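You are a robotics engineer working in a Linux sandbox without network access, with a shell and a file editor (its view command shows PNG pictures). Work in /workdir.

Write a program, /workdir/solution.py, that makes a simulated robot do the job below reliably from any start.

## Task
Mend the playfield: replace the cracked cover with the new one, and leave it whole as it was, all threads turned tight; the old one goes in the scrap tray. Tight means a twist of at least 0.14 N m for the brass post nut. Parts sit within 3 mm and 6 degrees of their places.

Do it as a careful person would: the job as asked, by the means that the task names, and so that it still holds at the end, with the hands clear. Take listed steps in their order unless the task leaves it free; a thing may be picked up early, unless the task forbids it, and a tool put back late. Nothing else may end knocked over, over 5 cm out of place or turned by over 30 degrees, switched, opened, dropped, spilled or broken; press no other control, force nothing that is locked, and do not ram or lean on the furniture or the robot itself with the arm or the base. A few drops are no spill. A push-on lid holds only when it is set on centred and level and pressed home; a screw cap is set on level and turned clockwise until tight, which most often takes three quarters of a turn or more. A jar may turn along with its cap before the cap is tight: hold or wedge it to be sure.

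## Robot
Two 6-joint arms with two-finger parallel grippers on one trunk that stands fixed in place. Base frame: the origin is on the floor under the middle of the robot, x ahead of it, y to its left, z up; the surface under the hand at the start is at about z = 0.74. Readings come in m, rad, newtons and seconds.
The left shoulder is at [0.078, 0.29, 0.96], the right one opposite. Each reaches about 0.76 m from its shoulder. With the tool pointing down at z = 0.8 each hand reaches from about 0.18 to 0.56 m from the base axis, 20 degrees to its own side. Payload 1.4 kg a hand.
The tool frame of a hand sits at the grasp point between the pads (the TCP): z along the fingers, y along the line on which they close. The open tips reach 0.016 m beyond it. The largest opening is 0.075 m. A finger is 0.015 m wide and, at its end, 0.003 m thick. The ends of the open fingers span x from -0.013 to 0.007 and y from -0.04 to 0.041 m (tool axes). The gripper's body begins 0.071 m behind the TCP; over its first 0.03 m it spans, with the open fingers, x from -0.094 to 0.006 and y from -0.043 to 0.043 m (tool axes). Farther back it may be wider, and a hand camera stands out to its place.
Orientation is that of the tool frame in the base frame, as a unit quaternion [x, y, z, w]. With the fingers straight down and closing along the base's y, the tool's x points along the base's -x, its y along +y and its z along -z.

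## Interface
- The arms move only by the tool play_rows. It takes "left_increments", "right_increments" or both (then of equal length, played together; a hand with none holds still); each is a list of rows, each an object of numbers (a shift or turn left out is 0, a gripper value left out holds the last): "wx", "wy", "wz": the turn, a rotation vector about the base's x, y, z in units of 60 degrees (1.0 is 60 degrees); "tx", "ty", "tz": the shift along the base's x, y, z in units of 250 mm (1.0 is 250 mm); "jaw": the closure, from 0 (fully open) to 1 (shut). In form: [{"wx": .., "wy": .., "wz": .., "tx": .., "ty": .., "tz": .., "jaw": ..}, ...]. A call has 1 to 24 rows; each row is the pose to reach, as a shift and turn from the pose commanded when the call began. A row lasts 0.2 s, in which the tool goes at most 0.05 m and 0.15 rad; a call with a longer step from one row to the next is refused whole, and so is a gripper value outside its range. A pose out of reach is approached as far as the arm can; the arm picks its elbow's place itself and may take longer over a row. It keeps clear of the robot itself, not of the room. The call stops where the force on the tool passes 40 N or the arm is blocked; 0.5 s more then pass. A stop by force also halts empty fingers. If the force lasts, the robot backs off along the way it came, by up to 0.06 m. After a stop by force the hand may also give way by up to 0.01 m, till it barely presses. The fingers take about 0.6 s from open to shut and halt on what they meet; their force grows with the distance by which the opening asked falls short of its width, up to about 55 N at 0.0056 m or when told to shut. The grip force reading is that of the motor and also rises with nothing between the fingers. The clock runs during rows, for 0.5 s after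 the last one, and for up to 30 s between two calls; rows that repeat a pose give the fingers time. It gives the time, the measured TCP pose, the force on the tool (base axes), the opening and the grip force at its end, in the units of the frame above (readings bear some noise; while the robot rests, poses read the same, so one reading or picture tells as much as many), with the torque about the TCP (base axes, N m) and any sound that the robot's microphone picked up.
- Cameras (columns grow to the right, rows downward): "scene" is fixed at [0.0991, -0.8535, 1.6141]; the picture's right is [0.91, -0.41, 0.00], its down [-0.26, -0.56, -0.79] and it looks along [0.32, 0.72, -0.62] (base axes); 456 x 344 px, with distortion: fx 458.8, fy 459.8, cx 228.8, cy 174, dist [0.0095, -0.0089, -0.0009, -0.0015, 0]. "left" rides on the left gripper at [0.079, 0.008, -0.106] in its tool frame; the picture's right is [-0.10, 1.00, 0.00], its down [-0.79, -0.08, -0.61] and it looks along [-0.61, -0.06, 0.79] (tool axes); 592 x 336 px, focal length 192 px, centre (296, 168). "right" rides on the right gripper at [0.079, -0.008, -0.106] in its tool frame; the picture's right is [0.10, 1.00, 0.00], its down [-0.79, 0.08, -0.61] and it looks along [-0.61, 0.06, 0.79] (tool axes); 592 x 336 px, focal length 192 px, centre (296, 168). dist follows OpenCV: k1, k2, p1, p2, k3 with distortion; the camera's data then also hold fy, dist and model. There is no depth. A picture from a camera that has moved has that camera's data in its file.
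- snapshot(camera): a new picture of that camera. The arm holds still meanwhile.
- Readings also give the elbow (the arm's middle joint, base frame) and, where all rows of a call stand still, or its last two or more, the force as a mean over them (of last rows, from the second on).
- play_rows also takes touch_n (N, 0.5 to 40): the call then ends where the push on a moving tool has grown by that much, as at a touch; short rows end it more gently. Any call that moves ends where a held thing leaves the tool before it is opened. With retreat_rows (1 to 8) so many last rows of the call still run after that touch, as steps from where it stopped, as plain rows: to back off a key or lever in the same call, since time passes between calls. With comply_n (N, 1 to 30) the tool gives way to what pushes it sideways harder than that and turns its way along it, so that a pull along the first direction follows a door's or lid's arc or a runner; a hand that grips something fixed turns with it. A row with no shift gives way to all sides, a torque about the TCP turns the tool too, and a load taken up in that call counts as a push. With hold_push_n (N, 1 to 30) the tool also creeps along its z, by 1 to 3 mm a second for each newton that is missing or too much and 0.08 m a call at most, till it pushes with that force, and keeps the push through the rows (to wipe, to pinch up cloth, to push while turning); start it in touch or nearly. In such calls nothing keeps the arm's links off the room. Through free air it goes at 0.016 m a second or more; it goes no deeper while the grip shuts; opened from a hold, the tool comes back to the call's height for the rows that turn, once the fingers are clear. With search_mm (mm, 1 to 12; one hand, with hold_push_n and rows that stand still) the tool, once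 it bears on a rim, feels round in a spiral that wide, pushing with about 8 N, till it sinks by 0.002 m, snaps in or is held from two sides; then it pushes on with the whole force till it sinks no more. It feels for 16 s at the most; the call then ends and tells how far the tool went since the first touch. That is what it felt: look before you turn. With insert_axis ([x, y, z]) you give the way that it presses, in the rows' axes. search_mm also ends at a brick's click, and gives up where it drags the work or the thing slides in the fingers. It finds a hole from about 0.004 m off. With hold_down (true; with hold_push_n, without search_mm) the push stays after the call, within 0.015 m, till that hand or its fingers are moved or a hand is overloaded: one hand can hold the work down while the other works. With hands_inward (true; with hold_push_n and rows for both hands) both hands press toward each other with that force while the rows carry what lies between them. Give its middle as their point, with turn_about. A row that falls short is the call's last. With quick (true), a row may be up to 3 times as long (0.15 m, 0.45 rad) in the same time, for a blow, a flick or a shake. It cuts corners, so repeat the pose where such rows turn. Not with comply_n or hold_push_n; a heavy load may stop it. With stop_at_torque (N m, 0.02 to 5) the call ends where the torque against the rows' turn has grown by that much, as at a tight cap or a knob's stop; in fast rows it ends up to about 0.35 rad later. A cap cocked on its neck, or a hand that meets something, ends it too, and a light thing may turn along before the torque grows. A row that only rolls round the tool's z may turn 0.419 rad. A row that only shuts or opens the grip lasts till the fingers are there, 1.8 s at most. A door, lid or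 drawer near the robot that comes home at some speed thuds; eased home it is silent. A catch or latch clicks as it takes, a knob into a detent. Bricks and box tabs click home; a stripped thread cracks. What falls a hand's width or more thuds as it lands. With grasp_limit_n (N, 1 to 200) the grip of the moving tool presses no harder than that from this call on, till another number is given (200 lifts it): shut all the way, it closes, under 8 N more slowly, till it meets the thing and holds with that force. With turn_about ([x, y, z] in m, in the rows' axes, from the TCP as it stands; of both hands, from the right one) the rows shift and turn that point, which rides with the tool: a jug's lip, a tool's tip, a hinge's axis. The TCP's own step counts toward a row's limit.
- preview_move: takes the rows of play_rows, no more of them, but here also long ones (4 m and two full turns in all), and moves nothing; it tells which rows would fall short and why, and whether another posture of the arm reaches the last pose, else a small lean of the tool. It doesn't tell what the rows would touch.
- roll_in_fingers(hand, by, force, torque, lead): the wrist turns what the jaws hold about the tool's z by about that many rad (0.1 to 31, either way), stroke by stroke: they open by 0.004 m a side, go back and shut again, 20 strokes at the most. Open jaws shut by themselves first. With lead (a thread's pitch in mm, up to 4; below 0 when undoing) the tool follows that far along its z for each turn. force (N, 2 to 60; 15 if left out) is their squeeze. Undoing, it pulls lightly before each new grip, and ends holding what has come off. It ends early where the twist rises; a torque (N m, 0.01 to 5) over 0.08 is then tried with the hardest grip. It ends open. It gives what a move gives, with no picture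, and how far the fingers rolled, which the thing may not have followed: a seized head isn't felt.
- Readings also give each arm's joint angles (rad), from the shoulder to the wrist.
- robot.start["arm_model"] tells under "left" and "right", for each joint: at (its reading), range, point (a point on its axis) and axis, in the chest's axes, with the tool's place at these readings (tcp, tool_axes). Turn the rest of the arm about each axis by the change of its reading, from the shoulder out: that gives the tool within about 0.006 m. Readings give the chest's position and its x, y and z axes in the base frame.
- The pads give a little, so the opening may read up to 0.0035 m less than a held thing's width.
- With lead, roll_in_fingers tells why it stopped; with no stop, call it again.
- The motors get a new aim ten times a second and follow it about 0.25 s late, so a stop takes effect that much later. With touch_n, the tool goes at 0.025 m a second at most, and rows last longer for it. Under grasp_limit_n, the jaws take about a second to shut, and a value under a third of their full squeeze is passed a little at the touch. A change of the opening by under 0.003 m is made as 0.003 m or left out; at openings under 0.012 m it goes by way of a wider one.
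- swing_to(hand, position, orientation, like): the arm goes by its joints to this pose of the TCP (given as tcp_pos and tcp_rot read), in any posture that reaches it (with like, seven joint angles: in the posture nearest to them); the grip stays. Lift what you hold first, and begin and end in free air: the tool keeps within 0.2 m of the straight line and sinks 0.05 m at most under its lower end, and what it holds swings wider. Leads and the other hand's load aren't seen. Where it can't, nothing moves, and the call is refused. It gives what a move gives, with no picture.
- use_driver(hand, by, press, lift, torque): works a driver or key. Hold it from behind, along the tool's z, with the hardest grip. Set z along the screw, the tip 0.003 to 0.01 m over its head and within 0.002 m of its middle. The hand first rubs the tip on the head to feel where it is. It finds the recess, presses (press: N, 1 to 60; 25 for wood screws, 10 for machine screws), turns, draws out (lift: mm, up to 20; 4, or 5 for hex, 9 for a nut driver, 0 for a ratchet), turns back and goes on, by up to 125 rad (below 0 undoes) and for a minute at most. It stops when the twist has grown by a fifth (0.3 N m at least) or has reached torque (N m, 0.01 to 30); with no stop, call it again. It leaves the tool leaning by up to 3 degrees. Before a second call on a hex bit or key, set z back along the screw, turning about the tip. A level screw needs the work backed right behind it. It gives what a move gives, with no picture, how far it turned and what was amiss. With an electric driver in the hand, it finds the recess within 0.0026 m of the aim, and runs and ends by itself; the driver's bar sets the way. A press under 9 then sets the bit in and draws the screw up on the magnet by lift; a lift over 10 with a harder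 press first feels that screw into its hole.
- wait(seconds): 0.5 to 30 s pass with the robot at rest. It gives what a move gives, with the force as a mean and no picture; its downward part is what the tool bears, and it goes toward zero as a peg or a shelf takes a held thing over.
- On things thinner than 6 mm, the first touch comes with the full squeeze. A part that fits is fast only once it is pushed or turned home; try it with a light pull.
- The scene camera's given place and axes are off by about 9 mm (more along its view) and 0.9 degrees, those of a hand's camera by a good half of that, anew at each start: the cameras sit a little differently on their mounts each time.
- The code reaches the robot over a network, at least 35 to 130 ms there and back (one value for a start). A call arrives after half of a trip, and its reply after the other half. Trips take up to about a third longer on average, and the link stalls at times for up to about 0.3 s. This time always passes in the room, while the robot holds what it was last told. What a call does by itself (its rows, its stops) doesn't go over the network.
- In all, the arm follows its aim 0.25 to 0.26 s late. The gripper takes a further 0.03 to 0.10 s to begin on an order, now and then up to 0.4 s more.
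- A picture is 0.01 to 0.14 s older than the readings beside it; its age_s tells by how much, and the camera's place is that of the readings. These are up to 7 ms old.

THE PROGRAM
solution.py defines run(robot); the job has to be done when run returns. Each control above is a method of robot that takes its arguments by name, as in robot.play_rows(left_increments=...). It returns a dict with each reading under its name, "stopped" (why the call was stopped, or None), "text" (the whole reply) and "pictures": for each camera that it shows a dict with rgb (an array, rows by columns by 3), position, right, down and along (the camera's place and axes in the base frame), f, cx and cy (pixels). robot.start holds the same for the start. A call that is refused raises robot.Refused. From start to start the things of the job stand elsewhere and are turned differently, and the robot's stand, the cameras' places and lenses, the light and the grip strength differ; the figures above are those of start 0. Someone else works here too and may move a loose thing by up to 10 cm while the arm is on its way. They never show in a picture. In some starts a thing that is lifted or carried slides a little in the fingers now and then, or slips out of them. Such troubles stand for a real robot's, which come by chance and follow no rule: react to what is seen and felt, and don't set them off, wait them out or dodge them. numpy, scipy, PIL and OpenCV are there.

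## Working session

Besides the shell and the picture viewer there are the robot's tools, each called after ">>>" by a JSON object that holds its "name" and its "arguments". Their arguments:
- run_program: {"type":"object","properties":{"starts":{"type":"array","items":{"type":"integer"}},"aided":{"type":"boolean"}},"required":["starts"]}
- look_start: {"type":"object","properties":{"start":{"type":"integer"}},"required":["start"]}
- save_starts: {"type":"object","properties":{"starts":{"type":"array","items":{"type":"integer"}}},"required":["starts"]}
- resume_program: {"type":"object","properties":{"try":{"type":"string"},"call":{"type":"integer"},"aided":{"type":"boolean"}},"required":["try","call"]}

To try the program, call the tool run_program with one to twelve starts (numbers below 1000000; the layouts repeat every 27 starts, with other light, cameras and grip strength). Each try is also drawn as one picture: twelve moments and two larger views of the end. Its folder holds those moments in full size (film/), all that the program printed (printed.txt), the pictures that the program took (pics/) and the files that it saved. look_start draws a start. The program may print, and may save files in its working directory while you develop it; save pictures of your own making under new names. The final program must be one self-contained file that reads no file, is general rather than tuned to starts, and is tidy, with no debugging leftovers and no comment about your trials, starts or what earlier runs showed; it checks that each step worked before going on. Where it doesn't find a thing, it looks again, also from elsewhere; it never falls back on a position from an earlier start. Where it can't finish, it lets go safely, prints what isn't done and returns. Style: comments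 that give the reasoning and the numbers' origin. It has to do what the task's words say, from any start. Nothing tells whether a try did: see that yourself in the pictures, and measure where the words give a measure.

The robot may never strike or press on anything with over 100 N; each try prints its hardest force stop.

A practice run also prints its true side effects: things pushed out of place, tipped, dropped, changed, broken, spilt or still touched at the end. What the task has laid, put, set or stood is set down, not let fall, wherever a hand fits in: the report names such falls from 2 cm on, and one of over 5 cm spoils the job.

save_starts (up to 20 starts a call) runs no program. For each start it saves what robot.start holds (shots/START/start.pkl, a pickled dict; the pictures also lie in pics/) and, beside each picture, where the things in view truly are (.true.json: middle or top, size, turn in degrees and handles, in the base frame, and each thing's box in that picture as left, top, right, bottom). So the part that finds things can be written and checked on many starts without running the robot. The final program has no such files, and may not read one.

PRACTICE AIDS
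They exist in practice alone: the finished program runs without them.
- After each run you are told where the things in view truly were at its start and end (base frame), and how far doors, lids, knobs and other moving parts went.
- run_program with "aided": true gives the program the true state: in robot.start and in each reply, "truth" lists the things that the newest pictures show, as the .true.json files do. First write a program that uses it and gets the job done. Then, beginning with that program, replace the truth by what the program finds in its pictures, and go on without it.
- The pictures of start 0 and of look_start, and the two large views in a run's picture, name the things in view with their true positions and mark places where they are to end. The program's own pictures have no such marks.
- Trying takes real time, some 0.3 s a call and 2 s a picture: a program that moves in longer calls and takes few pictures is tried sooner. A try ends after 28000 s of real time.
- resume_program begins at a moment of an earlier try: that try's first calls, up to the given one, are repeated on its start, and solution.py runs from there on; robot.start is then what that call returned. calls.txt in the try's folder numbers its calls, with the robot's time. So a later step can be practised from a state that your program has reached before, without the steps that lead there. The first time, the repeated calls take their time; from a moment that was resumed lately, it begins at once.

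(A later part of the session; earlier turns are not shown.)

```bash
cd /workdir; cat src/d_hand.py src/e_wrench.py
```

```text
# ---------------------------------------------------------------- the hands

def trunk_gap(T):
    """How far the gripper's body stays from x = 0.155 m, about where preview_move sees the trunk in its way."""
    return apply(T, BODY)[:, 0].min() - 0.155


class ArmErrors:
    """Learns where a tool truly is for a read pose, from pictures of the playfield.

    Most of the error is an offset in each joint and a sag that grows with the lever of the
    hand's weight. A shift and a turn take up how far the playfield's assumed place is off,
    and a smooth local term (a Gaussian process) whatever is left.
    """

    SPREAD = np.r_[np.radians([1.5, 1.5, 1.5, 3, 3, 3]), np.radians([3, 3, 3]), 0.02, 0.02, 0.004, np.radians(2)]
    LOCAL = np.repeat([1.0 * MM, np.radians(0.35)], 3)
    PLAY = np.radians(0.12)  # play in each gear, which changes from one move to the next

    def __init__(self, linkage):
        self.linkage = linkage
        self.values = np.zeros(len(self.SPREAD))
        self.reads, self.trues, self.noises = [], [], []
        self.weights = np.zeros((0, 6))

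    def _model(self, read):
        """The true pose by the joint model, and its slope in the model's values."""
        _, axes, points = self.linkage.posture(read)
        J = self.linkage.jacobian(read)
        levers = J[2, 1:4]
        turns = self.values[:6] + np.r_[0, self.values[6:9] * levers, 0, 0]
        middle = np.array([0.45, 0.1, 0.0])
        T = read
        for axis, point, turn in [*zip(axes[::-1], points[::-1], turns[::-1]), (UP, middle, self.values[12])]:
            R = rot(axis * turn)
            T = frame(R, point - R @ point) @ T
        slope = np.c_[J, J[:, 1:4] * levers, np.eye(6, 3), np.r_[np.cross(UP, read[:3, 3] - middle), UP]]
        return moved(T, self.values[9:12]), slope

    def _nearness(self, read):
        """Poses count as alike within about 8 cm and 0.5 rad."""
        reads = np.array(self.reads).reshape(-1, 4, 4)
        shift = ((reads[:, :3, 3] - read[:3, 3]) ** 2).sum(1) / 0.08 ** 2
        turn = ((reads[:, :3, :3] - read[:3, :3]) ** 2).sum((1, 2)) / 2 / 0.5 ** 2
        return np.exp(-0.5 * (shift + turn))

    def learn(self, read, true, covariance):
        alike = np.flatnonzero(self._nearness(read) > 0.98)
        if len(alike) >= 3 or len(self.reads) >= 70:  # keeps the sums small and the samples spread
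            drop = alike[0] if len(alike) else 0
            del self.reads[drop], self.trues[drop], self.noises[drop]
        J = self.linkage.jacobian(read)
        self.reads.append(read)
        self.trues.append(true)
        self.noises.append(covariance + self.PLAY ** 2 * J @ J.T + np.diag((0.2 * self.LOCAL) ** 2))
        C = np.kron(np.array([self._nearness(r) for r in self.reads]), np.diag(self.LOCAL ** 2))
        for k, noise in enumerate(self.noises):
            C[6 * k:6 * k + 6, 6 * k:6 * k + 6] += noise
        for _ in range(2):
            poses, slopes = zip(*map(self._model, self.reads))
            B = np.vstack(slopes)
            error = np.concatenate([gap(a, b) for a, b in zip(self.trues, poses)]) + B @ self.values
            solved = np.linalg.solve(C + (B * self.SPREAD ** 2) @ B.T, error)
            self.values = self.SPREAD ** 2 * (B.T @ solved)
        self.weights = solved.reshape(-1, 6) * self.LOCAL ** 2

    def true(self, read):
        return moved(self._model(read)[0], self._nearness(read) @ self.weights)

    def read(self, true):
        read = true
        for _ in range(3):
            read = moved(read, gap(true, self.true(read)))
        return read


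class Hand:
    """One arm with its gripper and camera. Poses handed to it are true poses in the room."""

    def __init__(self, robot, side):
        self.robot, self.side, self.reply = robot, side, robot.start
        self.linkage = Linkage(robot.start, side)
        self.errors = ArmErrors(self.linkage)
        self.aim = self.reading()  # the pose last commanded; rows count from it
        self.given_mount = inv(self.aim) @ View(robot.start["pictures"][side]).pose
        self.mount = self.given_mount  # the camera's frame in the tool's
        self.field = None  # the playfield's pose, once known
        self.held, self.shape = None, None  # a carried thing's frame in the tool's, and its solid

    # -- readings

    def reading(self):
        return frame(Rotation.from_quat(self.reply[self.side + "_tcp_rot"]).as_matrix(), self.reply[self.side + "_tcp_pos"])

    def pose(self):
        return self.errors.true(self.reading())

    def goal(self):
        """The true pose that the last command asks for."""
        return self.errors.true(self.aim)

    def opening(self):
        return self.reply[self.side + "_width"]

    def lag(self):
        """How far the tool is from its command: some 2 mm in free air, and 1 mm more for each 3 N that it presses with."""
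        return norm(gap(self.reading(), self.aim)[:3])

    def twist(self):
        return self.reply[self.side + "_torque"][2]

    def room(self, *poses):
        """The least angle that these poses leave to a joint's end; 1 cm to the trunk counts as 0.05 rad."""
        reads = [moved(T, gap(T, self.errors.true(T))) for T in poses]
        return min(self.linkage.room(*reads), 5 * trunk_gap(reads[0]))

    def laden(self, T):
        """Points on the gripper and on what it carries, with the tool at T."""
        return apply(T, np.vstack([apply(self.held, self.shape), finger_points(self.opening()), BODY]))

    def bottom(self, T):
        return self.laden(T)[:, 2].min()

    def lost_load(self):
        """The thinnest thing to be carried is a nut, 14 mm from face to face."""
        return self.held is not None and (self.opening() < 8 * MM or "left the tool" in str(self.reply["stopped"]))

    # -- moving

    def play(self, aims, openings=None, **options):
        """One row for each read pose in aims. Tells whether they were all within reach."""
        openings = openings if isinstance(openings, list) else [openings] * len(aims)
        for first in range(0, len(aims), 24):
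            rows = []
            for aim, opening in zip(aims[first:first + 24], openings[first:]):
                d = gap(aim, self.aim) / np.repeat([0.25, np.pi / 3], 3)
                rows.append(dict(zip(("tx", "ty", "tz", "wx", "wy", "wz"), d.tolist())))
                if opening is not None:
                    rows[-1]["jaw"] = float(np.clip(1 - opening / FULL_OPENING, 0, 1))
            try:
                self.reply = self.robot.play_rows(**{self.side + "_increments": rows}, **options)
            except self.robot.Refused as refusal:
                raise Failed(f"a move was refused: {refusal}")
            short = "out of reach" in self.reply["text"]
            self.aim = self.reading() if short or self.reply["stopped"] else aim  # as the robot does
            if self.lost_load():
                raise Failed(f"the {self.side} hand lost what it held")
            if short:
                return False
            if self.reply["stopped"] and "touch_n" not in options:
                raise Failed(f"the {self.side} arm stopped: {self.reply['stopped']}")
        return True

    def line(self, start, end, step):
        """Poses after start up to end, within the limits of a row (0.05 m, 0.15 rad).

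        The heading goes the way round that the wrist can, which may be the longer one.
        """
        swing = self.linkage.heading(end) - self.linkage.heading(start)
        rest = gap(moved(end, np.r_[0, 0, 0, -swing * UP]), start)
        n = int(max(1, np.ceil(norm(rest[:3]) / step), np.ceil(np.hypot(norm(rest[3:]), swing) / 0.133)))
        return [moved(moved(start, rest * k / n), np.r_[0, 0, 0, swing * k / n * UP]) for k in range(1, n + 1)]

    def move(self, *poses, step=0.03, opening=None, rest=1):
        aims = [self.aim]
        for pose in poses:
            aims += self.line(aims[-1], self.errors.read(pose), step)
        way = [moved(aim, [max(0, 0.01 - trunk_gap(aim)), 0, 0]) for aim in aims[1:-1]]  # bows round the trunk
        return self.play(way + aims[-1:] * (1 + rest), opening)

    def nudge(self, d, step=0.03, opening=None, rest=0, **options):
        start, d = self.aim, np.asarray(d, float)
        aims = self.line(start, moved(start, d), step)
        self.play(aims + aims[-1:] * rest, opening, **options)
        if "on the row's line" in str(self.reply["stopped"]):  # a touch leaves the command abreast of the tool
            self.aim = moved(start, d * np.clip(gap(self.reading(), start)[:3] @ d[:3] / (d[:3] @ d[:3]), 0, 1))

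    def eased(self, T):
        """T, tipped toward or away from the arm as little as leaves its joints some room."""
        side = rot(self.linkage.outward(T[:3, 3]) * UP)[:, 1]
        tipped = (moved(T, np.r_[0, 0, 0, side * angle]) for angle in sorted(np.arange(-6, 7) * 0.1, key=abs))
        return max(tipped, key=lambda pose: min(self.linkage.room(self.errors.read(pose)), 0.08))

    def travel(self, target, height, opening=None, step=0.03):
        """Goes up to this height at least, over, and down to target."""
        for _ in range(3):  # a stretch out of reach on the way only breaks off the call
            start = self.goal()
            low = norm((target - start)[:2, 3]) < 0.015  # a shift on the spot needs no lift
            ends = [T if low else raised(T, max(0, height - T[2, 3])) for T in (start, target)]
            way = [T for T in self.line(*ends, step)[:-1] if self.linkage.room(self.errors.read(T)) < 0.05]
            way = way if low else [ends[0], *way, ends[1]]
            if self.room(start) < 0:  # from a joint's end, the first row has to lead away from it
                way.insert(0, start)
            if self.move(*map(self.eased, way), target, opening=opening, step=step) and self.lag() < 0.01:
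                return
            self.aim = self.reading()  # after a pose out of reach, the robot may have counted from another one
        if norm(gap(target, self.pose())[:3]) > 0.02:
            raise Failed(f"a place is out of the {self.side} arm's reach")

    def jaws(self, opening, **options):
        self.play([self.aim], opening, **options)

    def release(self, opening):
        self.held = self.shape = None
        self.jaws(opening)
        self.nudge(0.035 * UP, 0.012)

    def approach(self, find, heights, tolerance):
        """Steers by pictures to the pose find(view), by way of these heights above it.

        Each step is the error that one picture shows, so the arm's sag and the camera's own
        errors drop out. The gears' play of about 2 mm may call for a few last corrections;
        a joint that breaks free overshoots, so these go only part of the way. After a descent
        the tips may be on the ground, so the corrections then sink by 3 mm (8 N) at most.
        """
        for height in heights:
            view = self.look()
            self.nudge(gap(raised(find(view), height), view.tool), 0.012, rest=1, touch_n=15)
        floor = self.aim[2, 3] - (3 * MM if heights else 0.02)
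        for last in (False, False, False, False, True):
            view = self.look(learn=not heights)
            error = gap(find(view), view.tool)
            step = 0.7 * (error if norm(error[3:]) > 0.015 else error[:3])
            step[2] = max(step[2], floor - self.aim[2, 3])
            there = norm(error[:2]) < tolerance and abs(step[2]) < 1.4 * MM and norm(error[3:]) < 0.02
            if there or last or self.lag() > 8 * MM:
                break
            self.nudge(step, 0.012, rest=1)
        if norm(error[:3]) > tolerance + 4 * MM:
            raise Failed(f"the {self.side} hand does not get to its place")
        return view

    # -- seeing

    def calibrate(self, pictures):
        """Finds the camera's true mount from the open fingers; in the mean of several
        pictures the background blurs away and the fingers stay."""
        view = View(dict(pictures[0], rgb=np.mean([p["rgb"] for p in pictures], axis=0)))
        fit = fit_outline(view, inv(self.given_mount), finger_outline(self.given_mount[:3, 3]),
                          (22, 8, 4, 2), (5 * MM, np.radians(0.5)))
        if fit is None or fit.count < 50:
            return False
        self.mount = inv(fit.pose)
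        return True

    def view(self, picture):
        """A picture of this hand's camera, posed by the readings and the learnt errors."""
        view = View(picture)
        view.read = view.pose @ inv(self.given_mount)
        view.pose = self.errors.true(view.read) @ self.mount
        return view.without(view.pose @ inv(self.mount), gripper_solids(self.opening()))

    def past_load(self, view):
        """The view with the carried thing blanked out."""
        return view if self.held is None else view.without(view.pose @ inv(self.mount) @ self.held, [self.shape])

    def anchor(self, view, learn=True):
        """Sets the camera's pose by the playfield, where enough of it shows."""
        guess, known = inv(view.pose) @ self.field, len(self.errors.reads) >= 3
        if not self.errors.reads:  # an arm that has learnt nothing may be centimetres off
            _, found = best_match(locate(view, PLAYFIELD, self.field, 0.1, 3 * MM, 60))
            if found is None:
                return
            guess = inv(view.pose) @ found
        fit = fit_outline(self.past_load(view), guess, PLAYFIELD, (10 if known else 20, 5, 3, 2),
                          (3 * MM, np.radians(1)) if known else (0.02, 0.1), inv(self.mount)[:3, 3])
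        if fit is None or fit.count < 60 or fit.share < 0.4:
            return
        view.pose, view.fix = self.field @ inv(fit.pose), fit
        if learn:
            R = np.kron(np.eye(2), view.pose[:3, :3])
            self.errors.learn(view.read, view.pose @ inv(self.mount), R @ fit.covariance @ R.T)

    def look(self, learn=True):
        """A new picture. Learn only in free air: a push bends the arm unseen by its readings."""
        view = self.view(self.robot.snapshot(camera=self.side)["pictures"][self.side])
        self.anchor(view, learn and self.lag() < 5 * MM)
        view.tool = view.pose @ inv(self.mount)
        return view


# ---------------------------------------------------------------- gripping and turning a nut

PAD = np.array([0, 0, 10 * MM])  # the spot between the pads that takes things, 5.6 mm short of the tips
CLEAR = COVER_TOP + 0.05  # the TCP's height between places: the tips pass 2 cm over the nuts
LEANS = np.radians(np.arange(10, 46, 5))  # beyond these the camera's case comes down to the table
ALL_LEANS = np.radians([-30, -15, 0, 15, 30, 38, 45])  # leaning back, the gripper's body does so
NUT_OPENING, COVER_OPENING, LET_GO = 0.034, 0.066, 0.059  # a nut is 20 mm wide, a cover 44 to 49 in the grip
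TIGHT = 0.14  # N m, from the task


def grip_pose(point, heading, lean):
    return tool_pose(point, heading, lean, PAD)


def tip_depth(lean):
    """How far the fingertips' lowest corner lies below the spot PAD."""
    return 5.6 * MM * np.cos(lean) + 6.5 * MM * abs(np.sin(lean))


def nut_grip(foot, heading, lean):
    """Tool pose for a nut that stands on the point foot: the tips stay 4 mm above that."""
    return grip_pose(foot + (tip_depth(lean) + 4 * MM) * UP, heading, lean)


def loose_grip(nut, heading, lean, short):
    """Tool pose for a nut that rests in any way, with the pads so far short of its middle.

    Unless it is upright, its head reaches the ground, so the tips go 2.5 mm deeper.
    """
    foot = np.r_[apply(nut, HEAD)[:2], apply(nut, NUT)[:, 2].min() - 2.5 * MM * (tilt_of(nut) > 0.1)]
    return nut_grip(foot - short * rot(heading * UP)[:, 0], heading, lean)


def righting_lean(held):
    """The lean at which a nut that sits so in the fingers is upright."""
    return np.arctan2(-held[0, 2], -held[2, 2])


def tumble_cost(held, lean):
    """How badly a nut that sits so in the fingers is served by setting it down at this lean.

    It falls back on its collar from a tilt of 36 degrees, so 25 are safe, and these cost under 2.
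    Beyond that it is the turn still to be made in further moves, each of which takes it at
    a small lean and sets it down at a large one. Held askew or by its faces it cannot be turned.
    """
    left = wrap(righting_lean(held) - lean)
    if abs(held[1, 2]) > 0.4:
        return 40 - abs(held[1, 2])
    return 3 * abs(left) if abs(left) < np.radians(25) else 2 + 4 * (left % (2 * np.pi))


def holds_nut(hand):
    return 0.015 < hand.opening() < 0.023


class Wrench:
    """Strokes of one hand round a stud, between the headings left and right.

    The jaws close along a level line and the hand swings about the stud's own axis, so it
    may lean as much as its reach needs. A nut's rise is its height above the cover.
    Pads that slip round a nut twist it with about 0.008 N m for each newton of squeeze,
    so the squeeze serves as a torque limit.
    """

    def __init__(self, hand, foot):
        self.hand, self.foot = hand, foot
        out, step = hand.linkage.outward(foot), np.radians(10)
        plans = []
        for lean in LEANS[:6]:
            def fits(heading):
                return hand.room(*(nut_grip(foot + dz * UP, heading, lean) for dz in (0, 0.035))) > 0.1
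            ends = [next((k for k in range(11) if not fits(out + sign * k * step)), 11) - 1 for sign in (-1, 1)]
            # A long stroke saves time, but a steep hand judges a nut's place better.
            plans.append((sum(ends) * step - 3 * lean, lean, out - ends[0] * step, out + ends[1] * step))
        _, self.lean, self.right, self.left = max(plans)
        if self.left - self.right < 0.5:
            raise Failed("a stud is out of reach")

    def pose(self, heading, rise):
        """Tool pose for the nut on the stud; one that is carried counts as it sits in the fingers."""
        foot = self.foot + max(rise, 0) * UP
        T = nut_grip(foot, heading, self.lean)
        return T if self.hand.held is None else moved(T, foot - (T @ self.hand.held)[:3, 3])

    def arc(self, start, end, rise, rise_after):
        """Read poses for quick rows of up to 0.3 rad."""
        n = int(abs(end - start) / 0.3) + 1
        return [self.hand.errors.read(self.pose(*at)) for at in np.linspace((start, rise), (end, rise_after), n + 1)]

    def turn(self, start, end, rise, squeeze):
        """Shuts the jaws on the nut and turns it, following the thread. Gives its new rise."""
        after = rise + PITCH * (end - start) / (2 * np.pi)
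        self.hand.play([self.hand.aim] + self.arc(start, end, rise, after)[1:], 0, quick=True, grasp_limit_n=squeeze)
        if not holds_nut(self.hand):
            raise Failed("the fingers lost the nut on its stud")
        return after

    def reset(self, start, end, rise):
        """Lets off any pull, opens the jaws and swings them back round the nut."""
        aims = self.arc(start, end, rise, rise)
        self.hand.held = self.hand.shape = None
        aims = aims[:1] * 3 + self.arc(start, end, rise, rise)[1:]
        self.hand.play(aims + aims[-1:], [None] * 2 + [NUT_OPENING] * (len(aims) - 1), quick=True)

    def comes_up(self):
        """A light pull. The arm gives 2 N for each mm, so 6 mm make about 12 N on a nut that is fast."""
        start = self.hand.reading()[2, 3]
        for least in (2 * MM, 7 * MM):
            pressed = max(0, self.hand.reading()[2, 3] - self.hand.aim[2, 3])
            self.hand.nudge((pressed + 6 * MM) * UP, 3 * MM, rest=1)
            if self.hand.reading()[2, 3] - start < least:
                return False
        return True

    def look_over(self, start, end):
        """The nut's rise as seen from just above at three headings, or None if it is not on the stud.

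        It is where the line of sight to the bore meets the stud's axis; should no look show the
        bore, it counts as halfway. The looks also teach the arm its errors along the stroke.
        """
        halfway, scores, rises = self.foot + THREAD / 2 * UP, [], []
        for heading in np.linspace(start, end, 3):
            self.hand.travel(self.pose(heading, 0.028), CLEAR, NUT_OPENING)
            view = self.hand.look()
            scores.append(match_nut(view, [frame(None, halfway)], 3 * MM)[0][0])
            bore = find_bore(view, halfway + BORE, 8 * MM)
            if bore is not None:
                ray = bore - view.pose[:3, 3]
                miss = bore + ray * ((self.foot - bore)[:2] @ ray[:2]) / (ray[:2] @ ray[:2]) - self.foot - BORE
                if norm(miss[:2]) < 2.5 * MM:
                    rises.append(miss[2])
        # A nut scores about 400, and a bare stud at most 0.
        return float(np.median(rises or [THREAD / 2])) if np.mean(scores) > 150 else None

    def rise_of_held(self):
        return (self.hand.look(learn=False).tool @ self.hand.held)[2, 3] - self.foot[2]

    def straddle(self, heading, rise):
        """Lowers the open fingers round the nut."""
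        self.hand.move(self.pose(heading, rise), step=0.012)
        self.hand.approach(lambda view: self.pose(heading, rise), (), 3 * MM)

    def undo(self, rise):
        """Turns the nut off and lifts it; the first two strokes take the hardest grip, to free it."""
        self.straddle(self.right, rise)
        for stroke in itertools.count():
            rise = self.turn(self.right, self.left, rise, 200 if stroke < 2 else 30)
            if self.comes_up():
                self.hand.held, self.hand.shape = inv(self.pose(0, 0)) @ frame(None, self.foot), NUT
                return
            if rise > THREAD + 3 * PITCH:
                raise Failed("a nut does not come off")
            self.reset(self.left, self.right, rise)

    def catches(self):
        """Gives the nut that stands on the stud's tip a first stroke, and tells if it is then fast.

        The hand aims 3 mm below the thread's start, which presses with about 6 N.
        """
        self.turn(self.left, self.right, THREAD - 3 * MM, 30)
        return not self.comes_up()

    def run_down(self):
        """Turns the nut home with a light grip, which cannot strip it should it be cocked."""
        rise = THREAD - PITCH * (self.left - self.right) / (2 * np.pi)
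        while True:
            self.reset(self.right, self.left, rise)
            if rise < -0.05 * PITCH:
                return
            rise = self.turn(self.left, self.right, rise, 18)

    def drag(self):
        """Mean twist against six small clockwise steps; the pads stick and slip, so one says little."""
        twists = []
        for heading in self.left - min((self.left - self.right) / 8, 0.17) * np.arange(1, 8):
            self.hand.move(self.pose(heading, 0), rest=0)
            twists.append(self.hand.twist())
        return np.mean(twists[1:]), heading

    def tighten(self):
        """Turns till the pads slip at well over the twist asked for, the arm's own friction taken off.

        The twist reading is coarse, so a light grip must show 1.4 times that; the hardest is the last resort.
        """
        self.straddle(self.left, 0)
        idle, heading = self.drag()
        for squeeze, margin in [(38, 1.4), (46, 1.3)] + [(200, 1.1)] * 4:
            self.reset(heading, self.left, 0)
            self.hand.jaws(0, grasp_limit_n=squeeze)
            twist, heading = self.drag()
            if holds_nut(self.hand) and twist - idle > margin * TIGHT:
                self.hand.release(NUT_OPENING)
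                return
            self.turn(heading, self.right, 0, squeeze)
            heading = self.right
        raise Failed("a nut does not get tight")
```

```bash
cd /workdir; sed -n 1,340p src/f_job.py
```

```text
# ---------------------------------------------------------------- what is in the way

class Room:
    """Convex solids round the things that a hand must not hit, by name."""

    def __init__(self):
        self.hulls = {}

    def put(self, name, pose, solids):
        self.hulls[name] = [ConvexHull(apply(pose, solid)) for solid in solids]

    def distance(self, points):
        return min((points @ hull.equations[:, :3].T + hull.equations[:, 3]).max(1).min()
                   for hulls in self.hulls.values() for hull in hulls)

    def ground(self, point, names):
        """Height of the table, or of the uppermost of these things, at this place."""
        return max((hull.max_bound[2] for name in names for hull in self.hulls.get(name, [])
                    if (hull.equations @ [*point[:2], hull.max_bound[2] - 0.5 * MM, 1]).max() < 0), default=TABLE)


def best(options):
    """Of (merit, cost, *plan), the plan with the most merit less cost; None if none has merit."""
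    options = [option for option in options if option[0] > 0]
    return max(options, key=lambda option: option[0] - option[1])[2:] if options else None


# ---------------------------------------------------------------- the job

# Places in the playfield's frame (mm). The nuts wait on its blue and red corners, a short
# and low way from their studs, or else on the table in front of it.
PARKING = [(-96, 45), (-72, -66), (-96, -12), (0, -125), (-60, -125), (60, -125)]
BENCHES = list(itertools.product((-260, -180, -100, -20, 60, 140), (-140, -190)))  # free table to turn a nut over on
LOOKOUTS = [(-40, -20), (-60, -160), (-200, -60), (-180, 70), (70, 30), (90, -140), (200, 0), (-210, -190)]
# Grips across a cover, as point (mm) and heading in its frame: between its two long edges, which
# passes between the rest's rails, from the pin's corner to the edge opposite, and nearer its narrow end.
COVER_GRIPS = [(point, np.radians(heading + turn), cost) for turn in (0, 180)
               for point, heading, cost in (((-8, -5), 99.2, 0), ((-5.4, -23), 106, 0.1), ((-11, 13), 99.2, 0.5))]
COVER_LEANS = np.r_[np.radians([-15, 0]), LEANS]
FACE_DOWN = np.diag([-1.0, 1.0, -1.0, 1.0])


class Job:
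    """Each step first looks how things stand, so that it can simply be run again after a mishap."""

    def __init__(self, robot):
        self.robot = robot
        self.hands = self.left, self.right = Hand(robot, "left"), Hand(robot, "right")
        self.hand = self.left  # the hand at work; the other one is parked
        self.room = Room()
        self.field = self.seat = None
        self.attempt = 0  # counts the tries of a step, so that each can come at it from another side
        self.tried = []  # the grips that have come to nothing in this step
        self.seen = {}  # last known poses: "tray", the "old" and "new" cover, and the loose nuts by their studs
        self.parked = set()  # the studs whose nuts were left upright on a parking place

    # -- getting about

    def spot(self, x, y):
        """The point on the playfield or the table at x, y (mm) in the playfield's frame."""
        point = apply(self.field, [x * MM, y * MM, 0])
        return np.r_[point[:2], self.room.ground(point, ["slab"])]

    def park(self):
        """High and out to its own side, with its camera toward the work."""
        side = np.sign(self.hand.linkage.base[1])
        self.hand.travel(tool_pose([0.29, 0.48 * side, 0.97], -0.35 * side, 0), CLEAR + 0.04, FULL_OPENING)

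    def use(self, hand):
        if hand is not self.hand:
            self.park()
            self.hand = hand
        return hand

    def merit(self, hand, grip, opening):
        """How well a hand gets at a pose: 1 with 0.2 rad left in each joint and 9 mm round the fingers,
        0 with 0.05 rad or 1 mm; the body, whose shape is less sure, needs 5 mm more.
        The tips' nearness to the ground below them is no fault."""
        room = (hand.room(grip, raised(grip, 0.035)) - 0.05) / 0.15
        if room < -0.25 or grip[1, 3] * np.sign(hand.linkage.base[1]) < -0.28:  # the other hand is parked beyond that
            return -1
        fingers, body = apply(grip, finger_points(opening)), apply(grip, BODY)
        fingers[:, 2] = np.maximum(fingers[:, 2], self.room.ground(apply(grip, PAD), ["slab"]) + 0.01)
        free = min(self.room.distance(fingers), self.room.distance(body) - 5 * MM, body[:, 2].min() - TABLE)
        return min(1, room, (free - MM) / (8 * MM))

    def repeats(self, grip):
        """How many failed grips are like this one."""
        return sum(norm(gap(grip, other) / np.repeat([3 * MM, 0.2], 3)) < 1 for other in self.tried)

    def stances(self, hand, point, leans, headings=()):
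        """(cost, heading, lean) for a hand at this point, these headings included: steep and straight ahead costs least."""
        out = hand.linkage.outward(point)
        liked = (0, 0.8, -0.8)[self.attempt % 3]
        turns = np.r_[np.radians(np.arange(-105, 106, 15)), wrap(np.array(headings) - out)]
        return [(0.5 * abs(lean - LEANS[0]) + 0.15 * abs(turn - liked) + 0.3 * (hand is not self.hand), out + turn, lean)
                for turn in turns for lean in leans]

    def lookouts(self, near):
        """(view, place) from 13 cm above the table: at near, then all round, then from the sides.

        The fingers stay 4 cm short of the place, which brings it to the middle of the picture.
        """
        places = [near] + sorted((self.spot(*place) for place in LOOKOUTS), key=lambda place: norm(place - near))
        for turn, place in itertools.product(np.roll((0, -0.8, 0.8), self.attempt), places):
            empty = self.hand.held is None
            poses = [(hand, lean, tool_pose(np.r_[place[:2], TABLE + 0.13], hand.linkage.outward(place) + turn, lean, [-0.04, 0, 0.01]))
                     for hand in self.hands if empty or hand is self.hand for lean in (0, *LEANS)]
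            plan = best((self.merit(hand, pose, FULL_OPENING), 2 * abs(lean - LEANS[0]) + 0.4 * (hand is not self.hand), hand, pose)
                        for hand, lean, pose in poses)
            if plan:
                self.use(plan[0]).travel(plan[1], CLEAR, FULL_OPENING if empty else None)
                yield self.hand.look(), place

    def carry(self, target):
        """Takes the held thing to target, gently and just 8 mm clear of all: should it slip, it has not far to fall."""
        hand = self.hand

        def clear(T):
            while min(self.room.distance(hand.laden(T)), hand.bottom(T) - TABLE) < 8 * MM:
                T = raised(T, 2 * MM)
            return T[2, 3]
        way = [hand.goal(), *hand.line(hand.goal(), target, 0.012)]
        heights = maximum_filter1d([clear(T) for T in way], 3)  # a step early and late, since the arm cuts corners
        if not hand.move(*(hand.eased(raised(T, z - T[2, 3])) for T, z in zip(way, heights)), target, step=0.015):
            hand.travel(target, CLEAR, step=0.015)

    def lower(self, target, depth):
        """Brings the held thing over target, and then down till it would reach to this height."""
        hand = self.hand
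        target = raised(target, depth - hand.bottom(target))
        self.carry(raised(target, 0.015))
        view = hand.look()
        if view.fix:
            hand.nudge(gap(target, view.tool), 4 * MM, rest=1)
        else:  # without the playfield in sight the height is some millimetres less sure, so it feels for the ground
            hand.nudge(gap(raised(target, -5 * MM), view.tool), 4 * MM, rest=1, touch_n=10)
        return target @ hand.held

    def recover(self, thing):
        """After a mishap the hand keeps what it still holds, or else opens; then it rises."""
        hand = self.hand
        self.parked.discard(thing)
        if hand.held is not None:
            self.seen[thing] = hand.pose() @ hand.held
            if not hand.lost_load():
                return hand.nudge(0.015 * UP, 5 * MM)
        hand.release(min(max(hand.opening() + 0.012, NUT_OPENING), FULL_OPENING))

    def withdraw(self):
        """Lowers whatever is still held till it touches something, lets go, and takes the hand clear."""
        hand = self.hand
        if hand.held is not None:
            hand.nudge((TABLE - hand.bottom(hand.goal())) * UP, 6 * MM, touch_n=10)
            hand.release(min(hand.opening() + 0.015, FULL_OPENING))
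        self.park()
        return True

    # -- the start

    def find_playfield(self):
        """By the scene camera; should the arms hide it there, by the hands' cameras or with the arms aside."""
        def pictures():
            cameras = ("scene", "left", "right")
            yield from (self.robot.start["pictures"][camera] for camera in cameras)
            for self.hand in (self.right, self.left):
                self.park()
            yield from (self.robot.snapshot(camera=camera)["pictures"][camera] for camera in cameras)
        for picture in pictures():
            _, found = best_match(locate(View(picture), PLAYFIELD, frame(None, [0.45, 0.05, FIELD_TOP]), 0.3, 3 * MM, 60))
            if found is not None:
                return level([*found[:2, 3], FIELD_TOP], yaw_of(found))
        raise Failed("the playfield was not found")

    def survey(self):
        """Finds the playfield and gauges both hands by it. The playfield then defines the room's frame."""
        self.field = self.find_playfield()
        self.seen["old"] = self.seat = self.field @ frame(None, SEAT * MM)
        self.room.put("slab", self.field, [SLAB])
        self.room.put("fittings", self.field, [*FITTINGS, *STUDS.values(), LEAFLET])
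        for hand in self.hands:
            hand.field, pictures = self.field, [self.robot.start["pictures"][hand.side]]
            while not hand.calibrate(pictures):
                if len(pictures) > 4:
                    raise Failed(f"the {hand.side} camera does not show its fingers")
                hand.nudge([0, 0, 0, 0, 0, 0.3 * (-1) ** len(pictures) * len(pictures)])
                pictures.append(self.robot.snapshot(camera=hand.side)["pictures"][hand.side])
            hand.anchor(hand.view(pictures[0]))
        return True

    def find_parts(self):
        """Nothing is taken apart before the tray and the new cover are known to be there."""
        self.use(self.right)
        self.find_tray(self.spot(200, 0))
        self.use(self.left)
        self.find_new_cover(np.r_[self.spot(-200, -30)[:2], REST_TOP + COVER_THICK])
        return True

    # -- nuts

    def within(self, point):
        """In front of the leaflet and its pictures, and short of the other work on the table."""
        x, y, _ = apply(inv(self.field), point)
        return abs(x) < 0.36 and -0.3 < y < 0.14

    def feet(self, view, pixel):
        """The places where a nut may rest whose head shows at this pixel, give or take 6 mm."""
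        feet = [view.on_level(pixel, z + HEAD[2]) - HEAD for z in (TABLE, FIELD_TOP, COVER_TOP)]
        return [foot for foot in feet if self.within(foot) and any(
            abs(self.room.ground(foot[:2] + d * MM, ["slab", "fittings"]) - foot[2]) < MM for d in corners(6, 6))]

    def other_nuts(self, post):
        """The heads of the other nut, if it is loose; it is noted as in the way."""
        nuts = [self.seen[other] for other in (FAR, NEAR) if other != post and other in self.seen]
        self.room.put("nuts", np.eye(4), [apply(nut, NUT) for nut in nuts])
        return [apply(nut, HEAD) for nut in nuts]

    def nut_view(self, view):
        """The view without the nuts on their studs, and without the tray and the rest, which may pass for brass."""
        view = view.without(self.field, [STUDS[post] for post in STUDS if post not in self.seen])
        return view.without(self.seen["tray"], [TRAY]).without(self.seen.get("rest", self.seen["tray"]), [REST])

    def nut_signs(self, view):
        """Where a picture suggests the head of a loose nut, the likeliest first. Wood and shade are seldom as rich as brass."""
        view = self.nut_view(view)
        signs = [best_match(match for foot in self.feet(view, pixel) for match in match_nut(view, resting_nuts(foot)[::3], 0.01))
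                 for pixel in blobs(warm_mask(view, (0.3, 1.0), 0.78), 12)[:20]]
        return [apply(nut, HEAD) for score, nut in sorted(signs, key=lambda sign: -sign[0]) if score > 170]

    def close_looks(self, point):
        """Views from three sides with nothing in the line of sight, the fingers open some 4 cm above the point."""
        def options(turn):
            for hand, height, aside, lean in itertools.product(self.hands, (0.04, 0.07), (0, 0.3, -0.3), ALL_LEANS[:5]):
                pose = grip_pose(point + height * UP, hand.linkage.outward(point) + turn + aside, lean)
                sight = point + np.outer(np.arange(10, 60, 5) * MM, unit((pose @ hand.mount)[:3, 3] - point))
                cost = 2 * (hand is not self.hand) + abs(lean - 0.3) + abs(aside) + 20 * height
                yield min(self.merit(hand, pose, FULL_OPENING), self.room.distance(sight) / (3 * MM)), cost, hand, pose
        for turn in (-0.9, 0, 0.9):
            plan = best(options(turn))
            if plan:
                self.use(plan[0]).travel(plan[1], CLEAR, FULL_OPENING)
                yield self.nut_view(self.hand.look())

    def inspect(self, view, sign):
        """Pose of the nut of which a view gave this sign, or None if close looks find none.

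        One picture tells neither how high a nut lies nor, for certain, which way up.
        """
        views = list(self.close_looks(sign))
        score, nut = best_match(judge(views, self.feet(view, view.project(sign))))
        return nut if len(views) > 1 and score > 225 - 8 * self.attempt else None

    def find_nut(self, post):
        """Looks for this stud's nut, starting where it was last seen."""
        near, others = self.seen[post][:3, 3], self.other_nuts(post)
        passed = list(others)
        for view, _ in self.lookouts(near):
            if post in self.parked and find_bore(view, near + BORE, 6 * MM) is not None:
                return self.seen[post]
            self.parked.discard(post)
            eye = view.pose[:3, 3]
            for sign in self.nut_signs(view):
                if all(norm(np.cross(point - eye, unit(sign - eye))) > 0.012 for point in passed):
                    nut = self.inspect(view, sign)
                    if nut is not None and all(norm(apply(nut, HEAD) - other) > 0.012 for other in others):
                        self.seen[post] = nut
                        return nut
                    passed.append(sign)
        raise Failed("a nut was not found")

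    def take_nut(self, post, hands, leans):
        """Takes this stud's nut by its head, in the grip that does most toward standing it upright."""
        nut = self.seen[post]
        square = np.arctan2(nut[1, 2], nut[0, 2]) + np.array([0, np.pi])  # the headings along its axis

        def options():
            for hand, short in itertools.product(hands, (0, 4 * MM)):
                for cost, heading, lean in self.stances(hand, nut[:3, 3], leans, square):
                    grip = loose_grip(nut, heading, lean, short)
                    held = inv(grip) @ nut
                    cost += 100 * short + 4 * abs(held[1, 2]) + min(tumble_cost(held, after) for after in [lean, *ALL_LEANS[1:]])
                    yield self.merit(hand, grip, NUT_OPENING), cost + self.repeats(grip), hand, heading, lean, short

        def follow(view):
            if post in self.parked:
                bore = find_bore(view, apply(self.seen[post], BORE), 0.01)
                shift = None if bore is None else bore - apply(nut, BORE)
            else:  # a hand that leans far sees it too flatly to judge its distance: only the sideways shift counts
                score, found = match_nut(self.nut_view(view), [nut], 0.01)[0]
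                ray = unit(apply(found, HEAD) - view.pose[:3, 3])
                shift = np.cross(np.cross(ray, gap(found, nut)[:3]), ray) if score > 40 else None
            if shift is None:
                raise Failed("a nut is not where it was")
            self.seen[post] = moved(nut, shift)
            return loose_grip(self.seen[post], *stance)
        plan = best(options())
        if plan is None:
            raise Failed("a nut cannot be reached")
        hand, *stance = plan
        self.tried.append(loose_grip(nut, *stance))
        self.use(hand).travel(raised(self.tried[-1], 0.035), CLEAR, NUT_OPENING)
        view = hand.approach(follow, (0.014, 0), 2 * MM)
        hand.jaws(0, grasp_limit_n=30)
        hand.held, hand.shape = inv(view.tool) @ self.seen[post], NUT
        hand.held[1, 3] -= apply(hand.held, HEAD)[1]  # the jaws have centred it
        if hand.lost_load():
            raise Failed("the fingers missed a nut")
        self.tried.pop()

    def park_nut(self, post):
        """Stands the held nut on the nearest free parking place. If it cannot be turned upright
        in this grip, it is laid where the hand can take it again at a small lean."""
        hand, others = self.hand, self.other_nuts(post)

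        def options(places, leans, again):
            for foot in (self.spot(*place) for place in places):
                if all(norm(foot - other) > 0.04 for other in others):
                    for cost, heading, lean in self.stances(hand, foot, leans):
                        merit = min(self.merit(hand, nut_grip(foot, heading, each), NUT_OPENING) for each in [lean, *again])
                        yield merit, cost + tumble_cost(hand.held, lean) + 8 * norm(foot - hand.goal()[:3, 3]), foot, heading, lean
        leans = [np.clip(righting_lean(hand.held), *ALL_LEANS[[0, -1]]), *ALL_LEANS]
        plan = best(options(PARKING, [lean for lean in leans if tumble_cost(hand.held, lean) < 2], []))
        plan = plan or best(options(BENCHES, ALL_LEANS[3:], ALL_LEANS[:1]))
        if plan is None:
            raise Failed("no place was found for a nut")
        self.seen[post] = raised(self.lower(nut_grip(*plan), plan[0][2] - 2 * MM), 2 * MM)
        hand.release(NUT_OPENING)

    def ready_nut(self, post):
        """Tells whether this stud's nut stands upright on a parking place; if not, brings it a step nearer to that."""
        nut = self.seen[post]
        if tilt_of(nut) < 0.1 and min(norm(self.spot(*place) - nut[:3, 3]) for place in PARKING) < 0.012:
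            self.parked.add(post)
        if post not in self.parked:
            self.take_nut(post, self.hands, ALL_LEANS)
            self.park_nut(post)
        return post in self.parked

    def wrench(self, post):
        return Wrench(self.left, apply(self.seat, np.r_[HOLES[post], 0] * MM))
```

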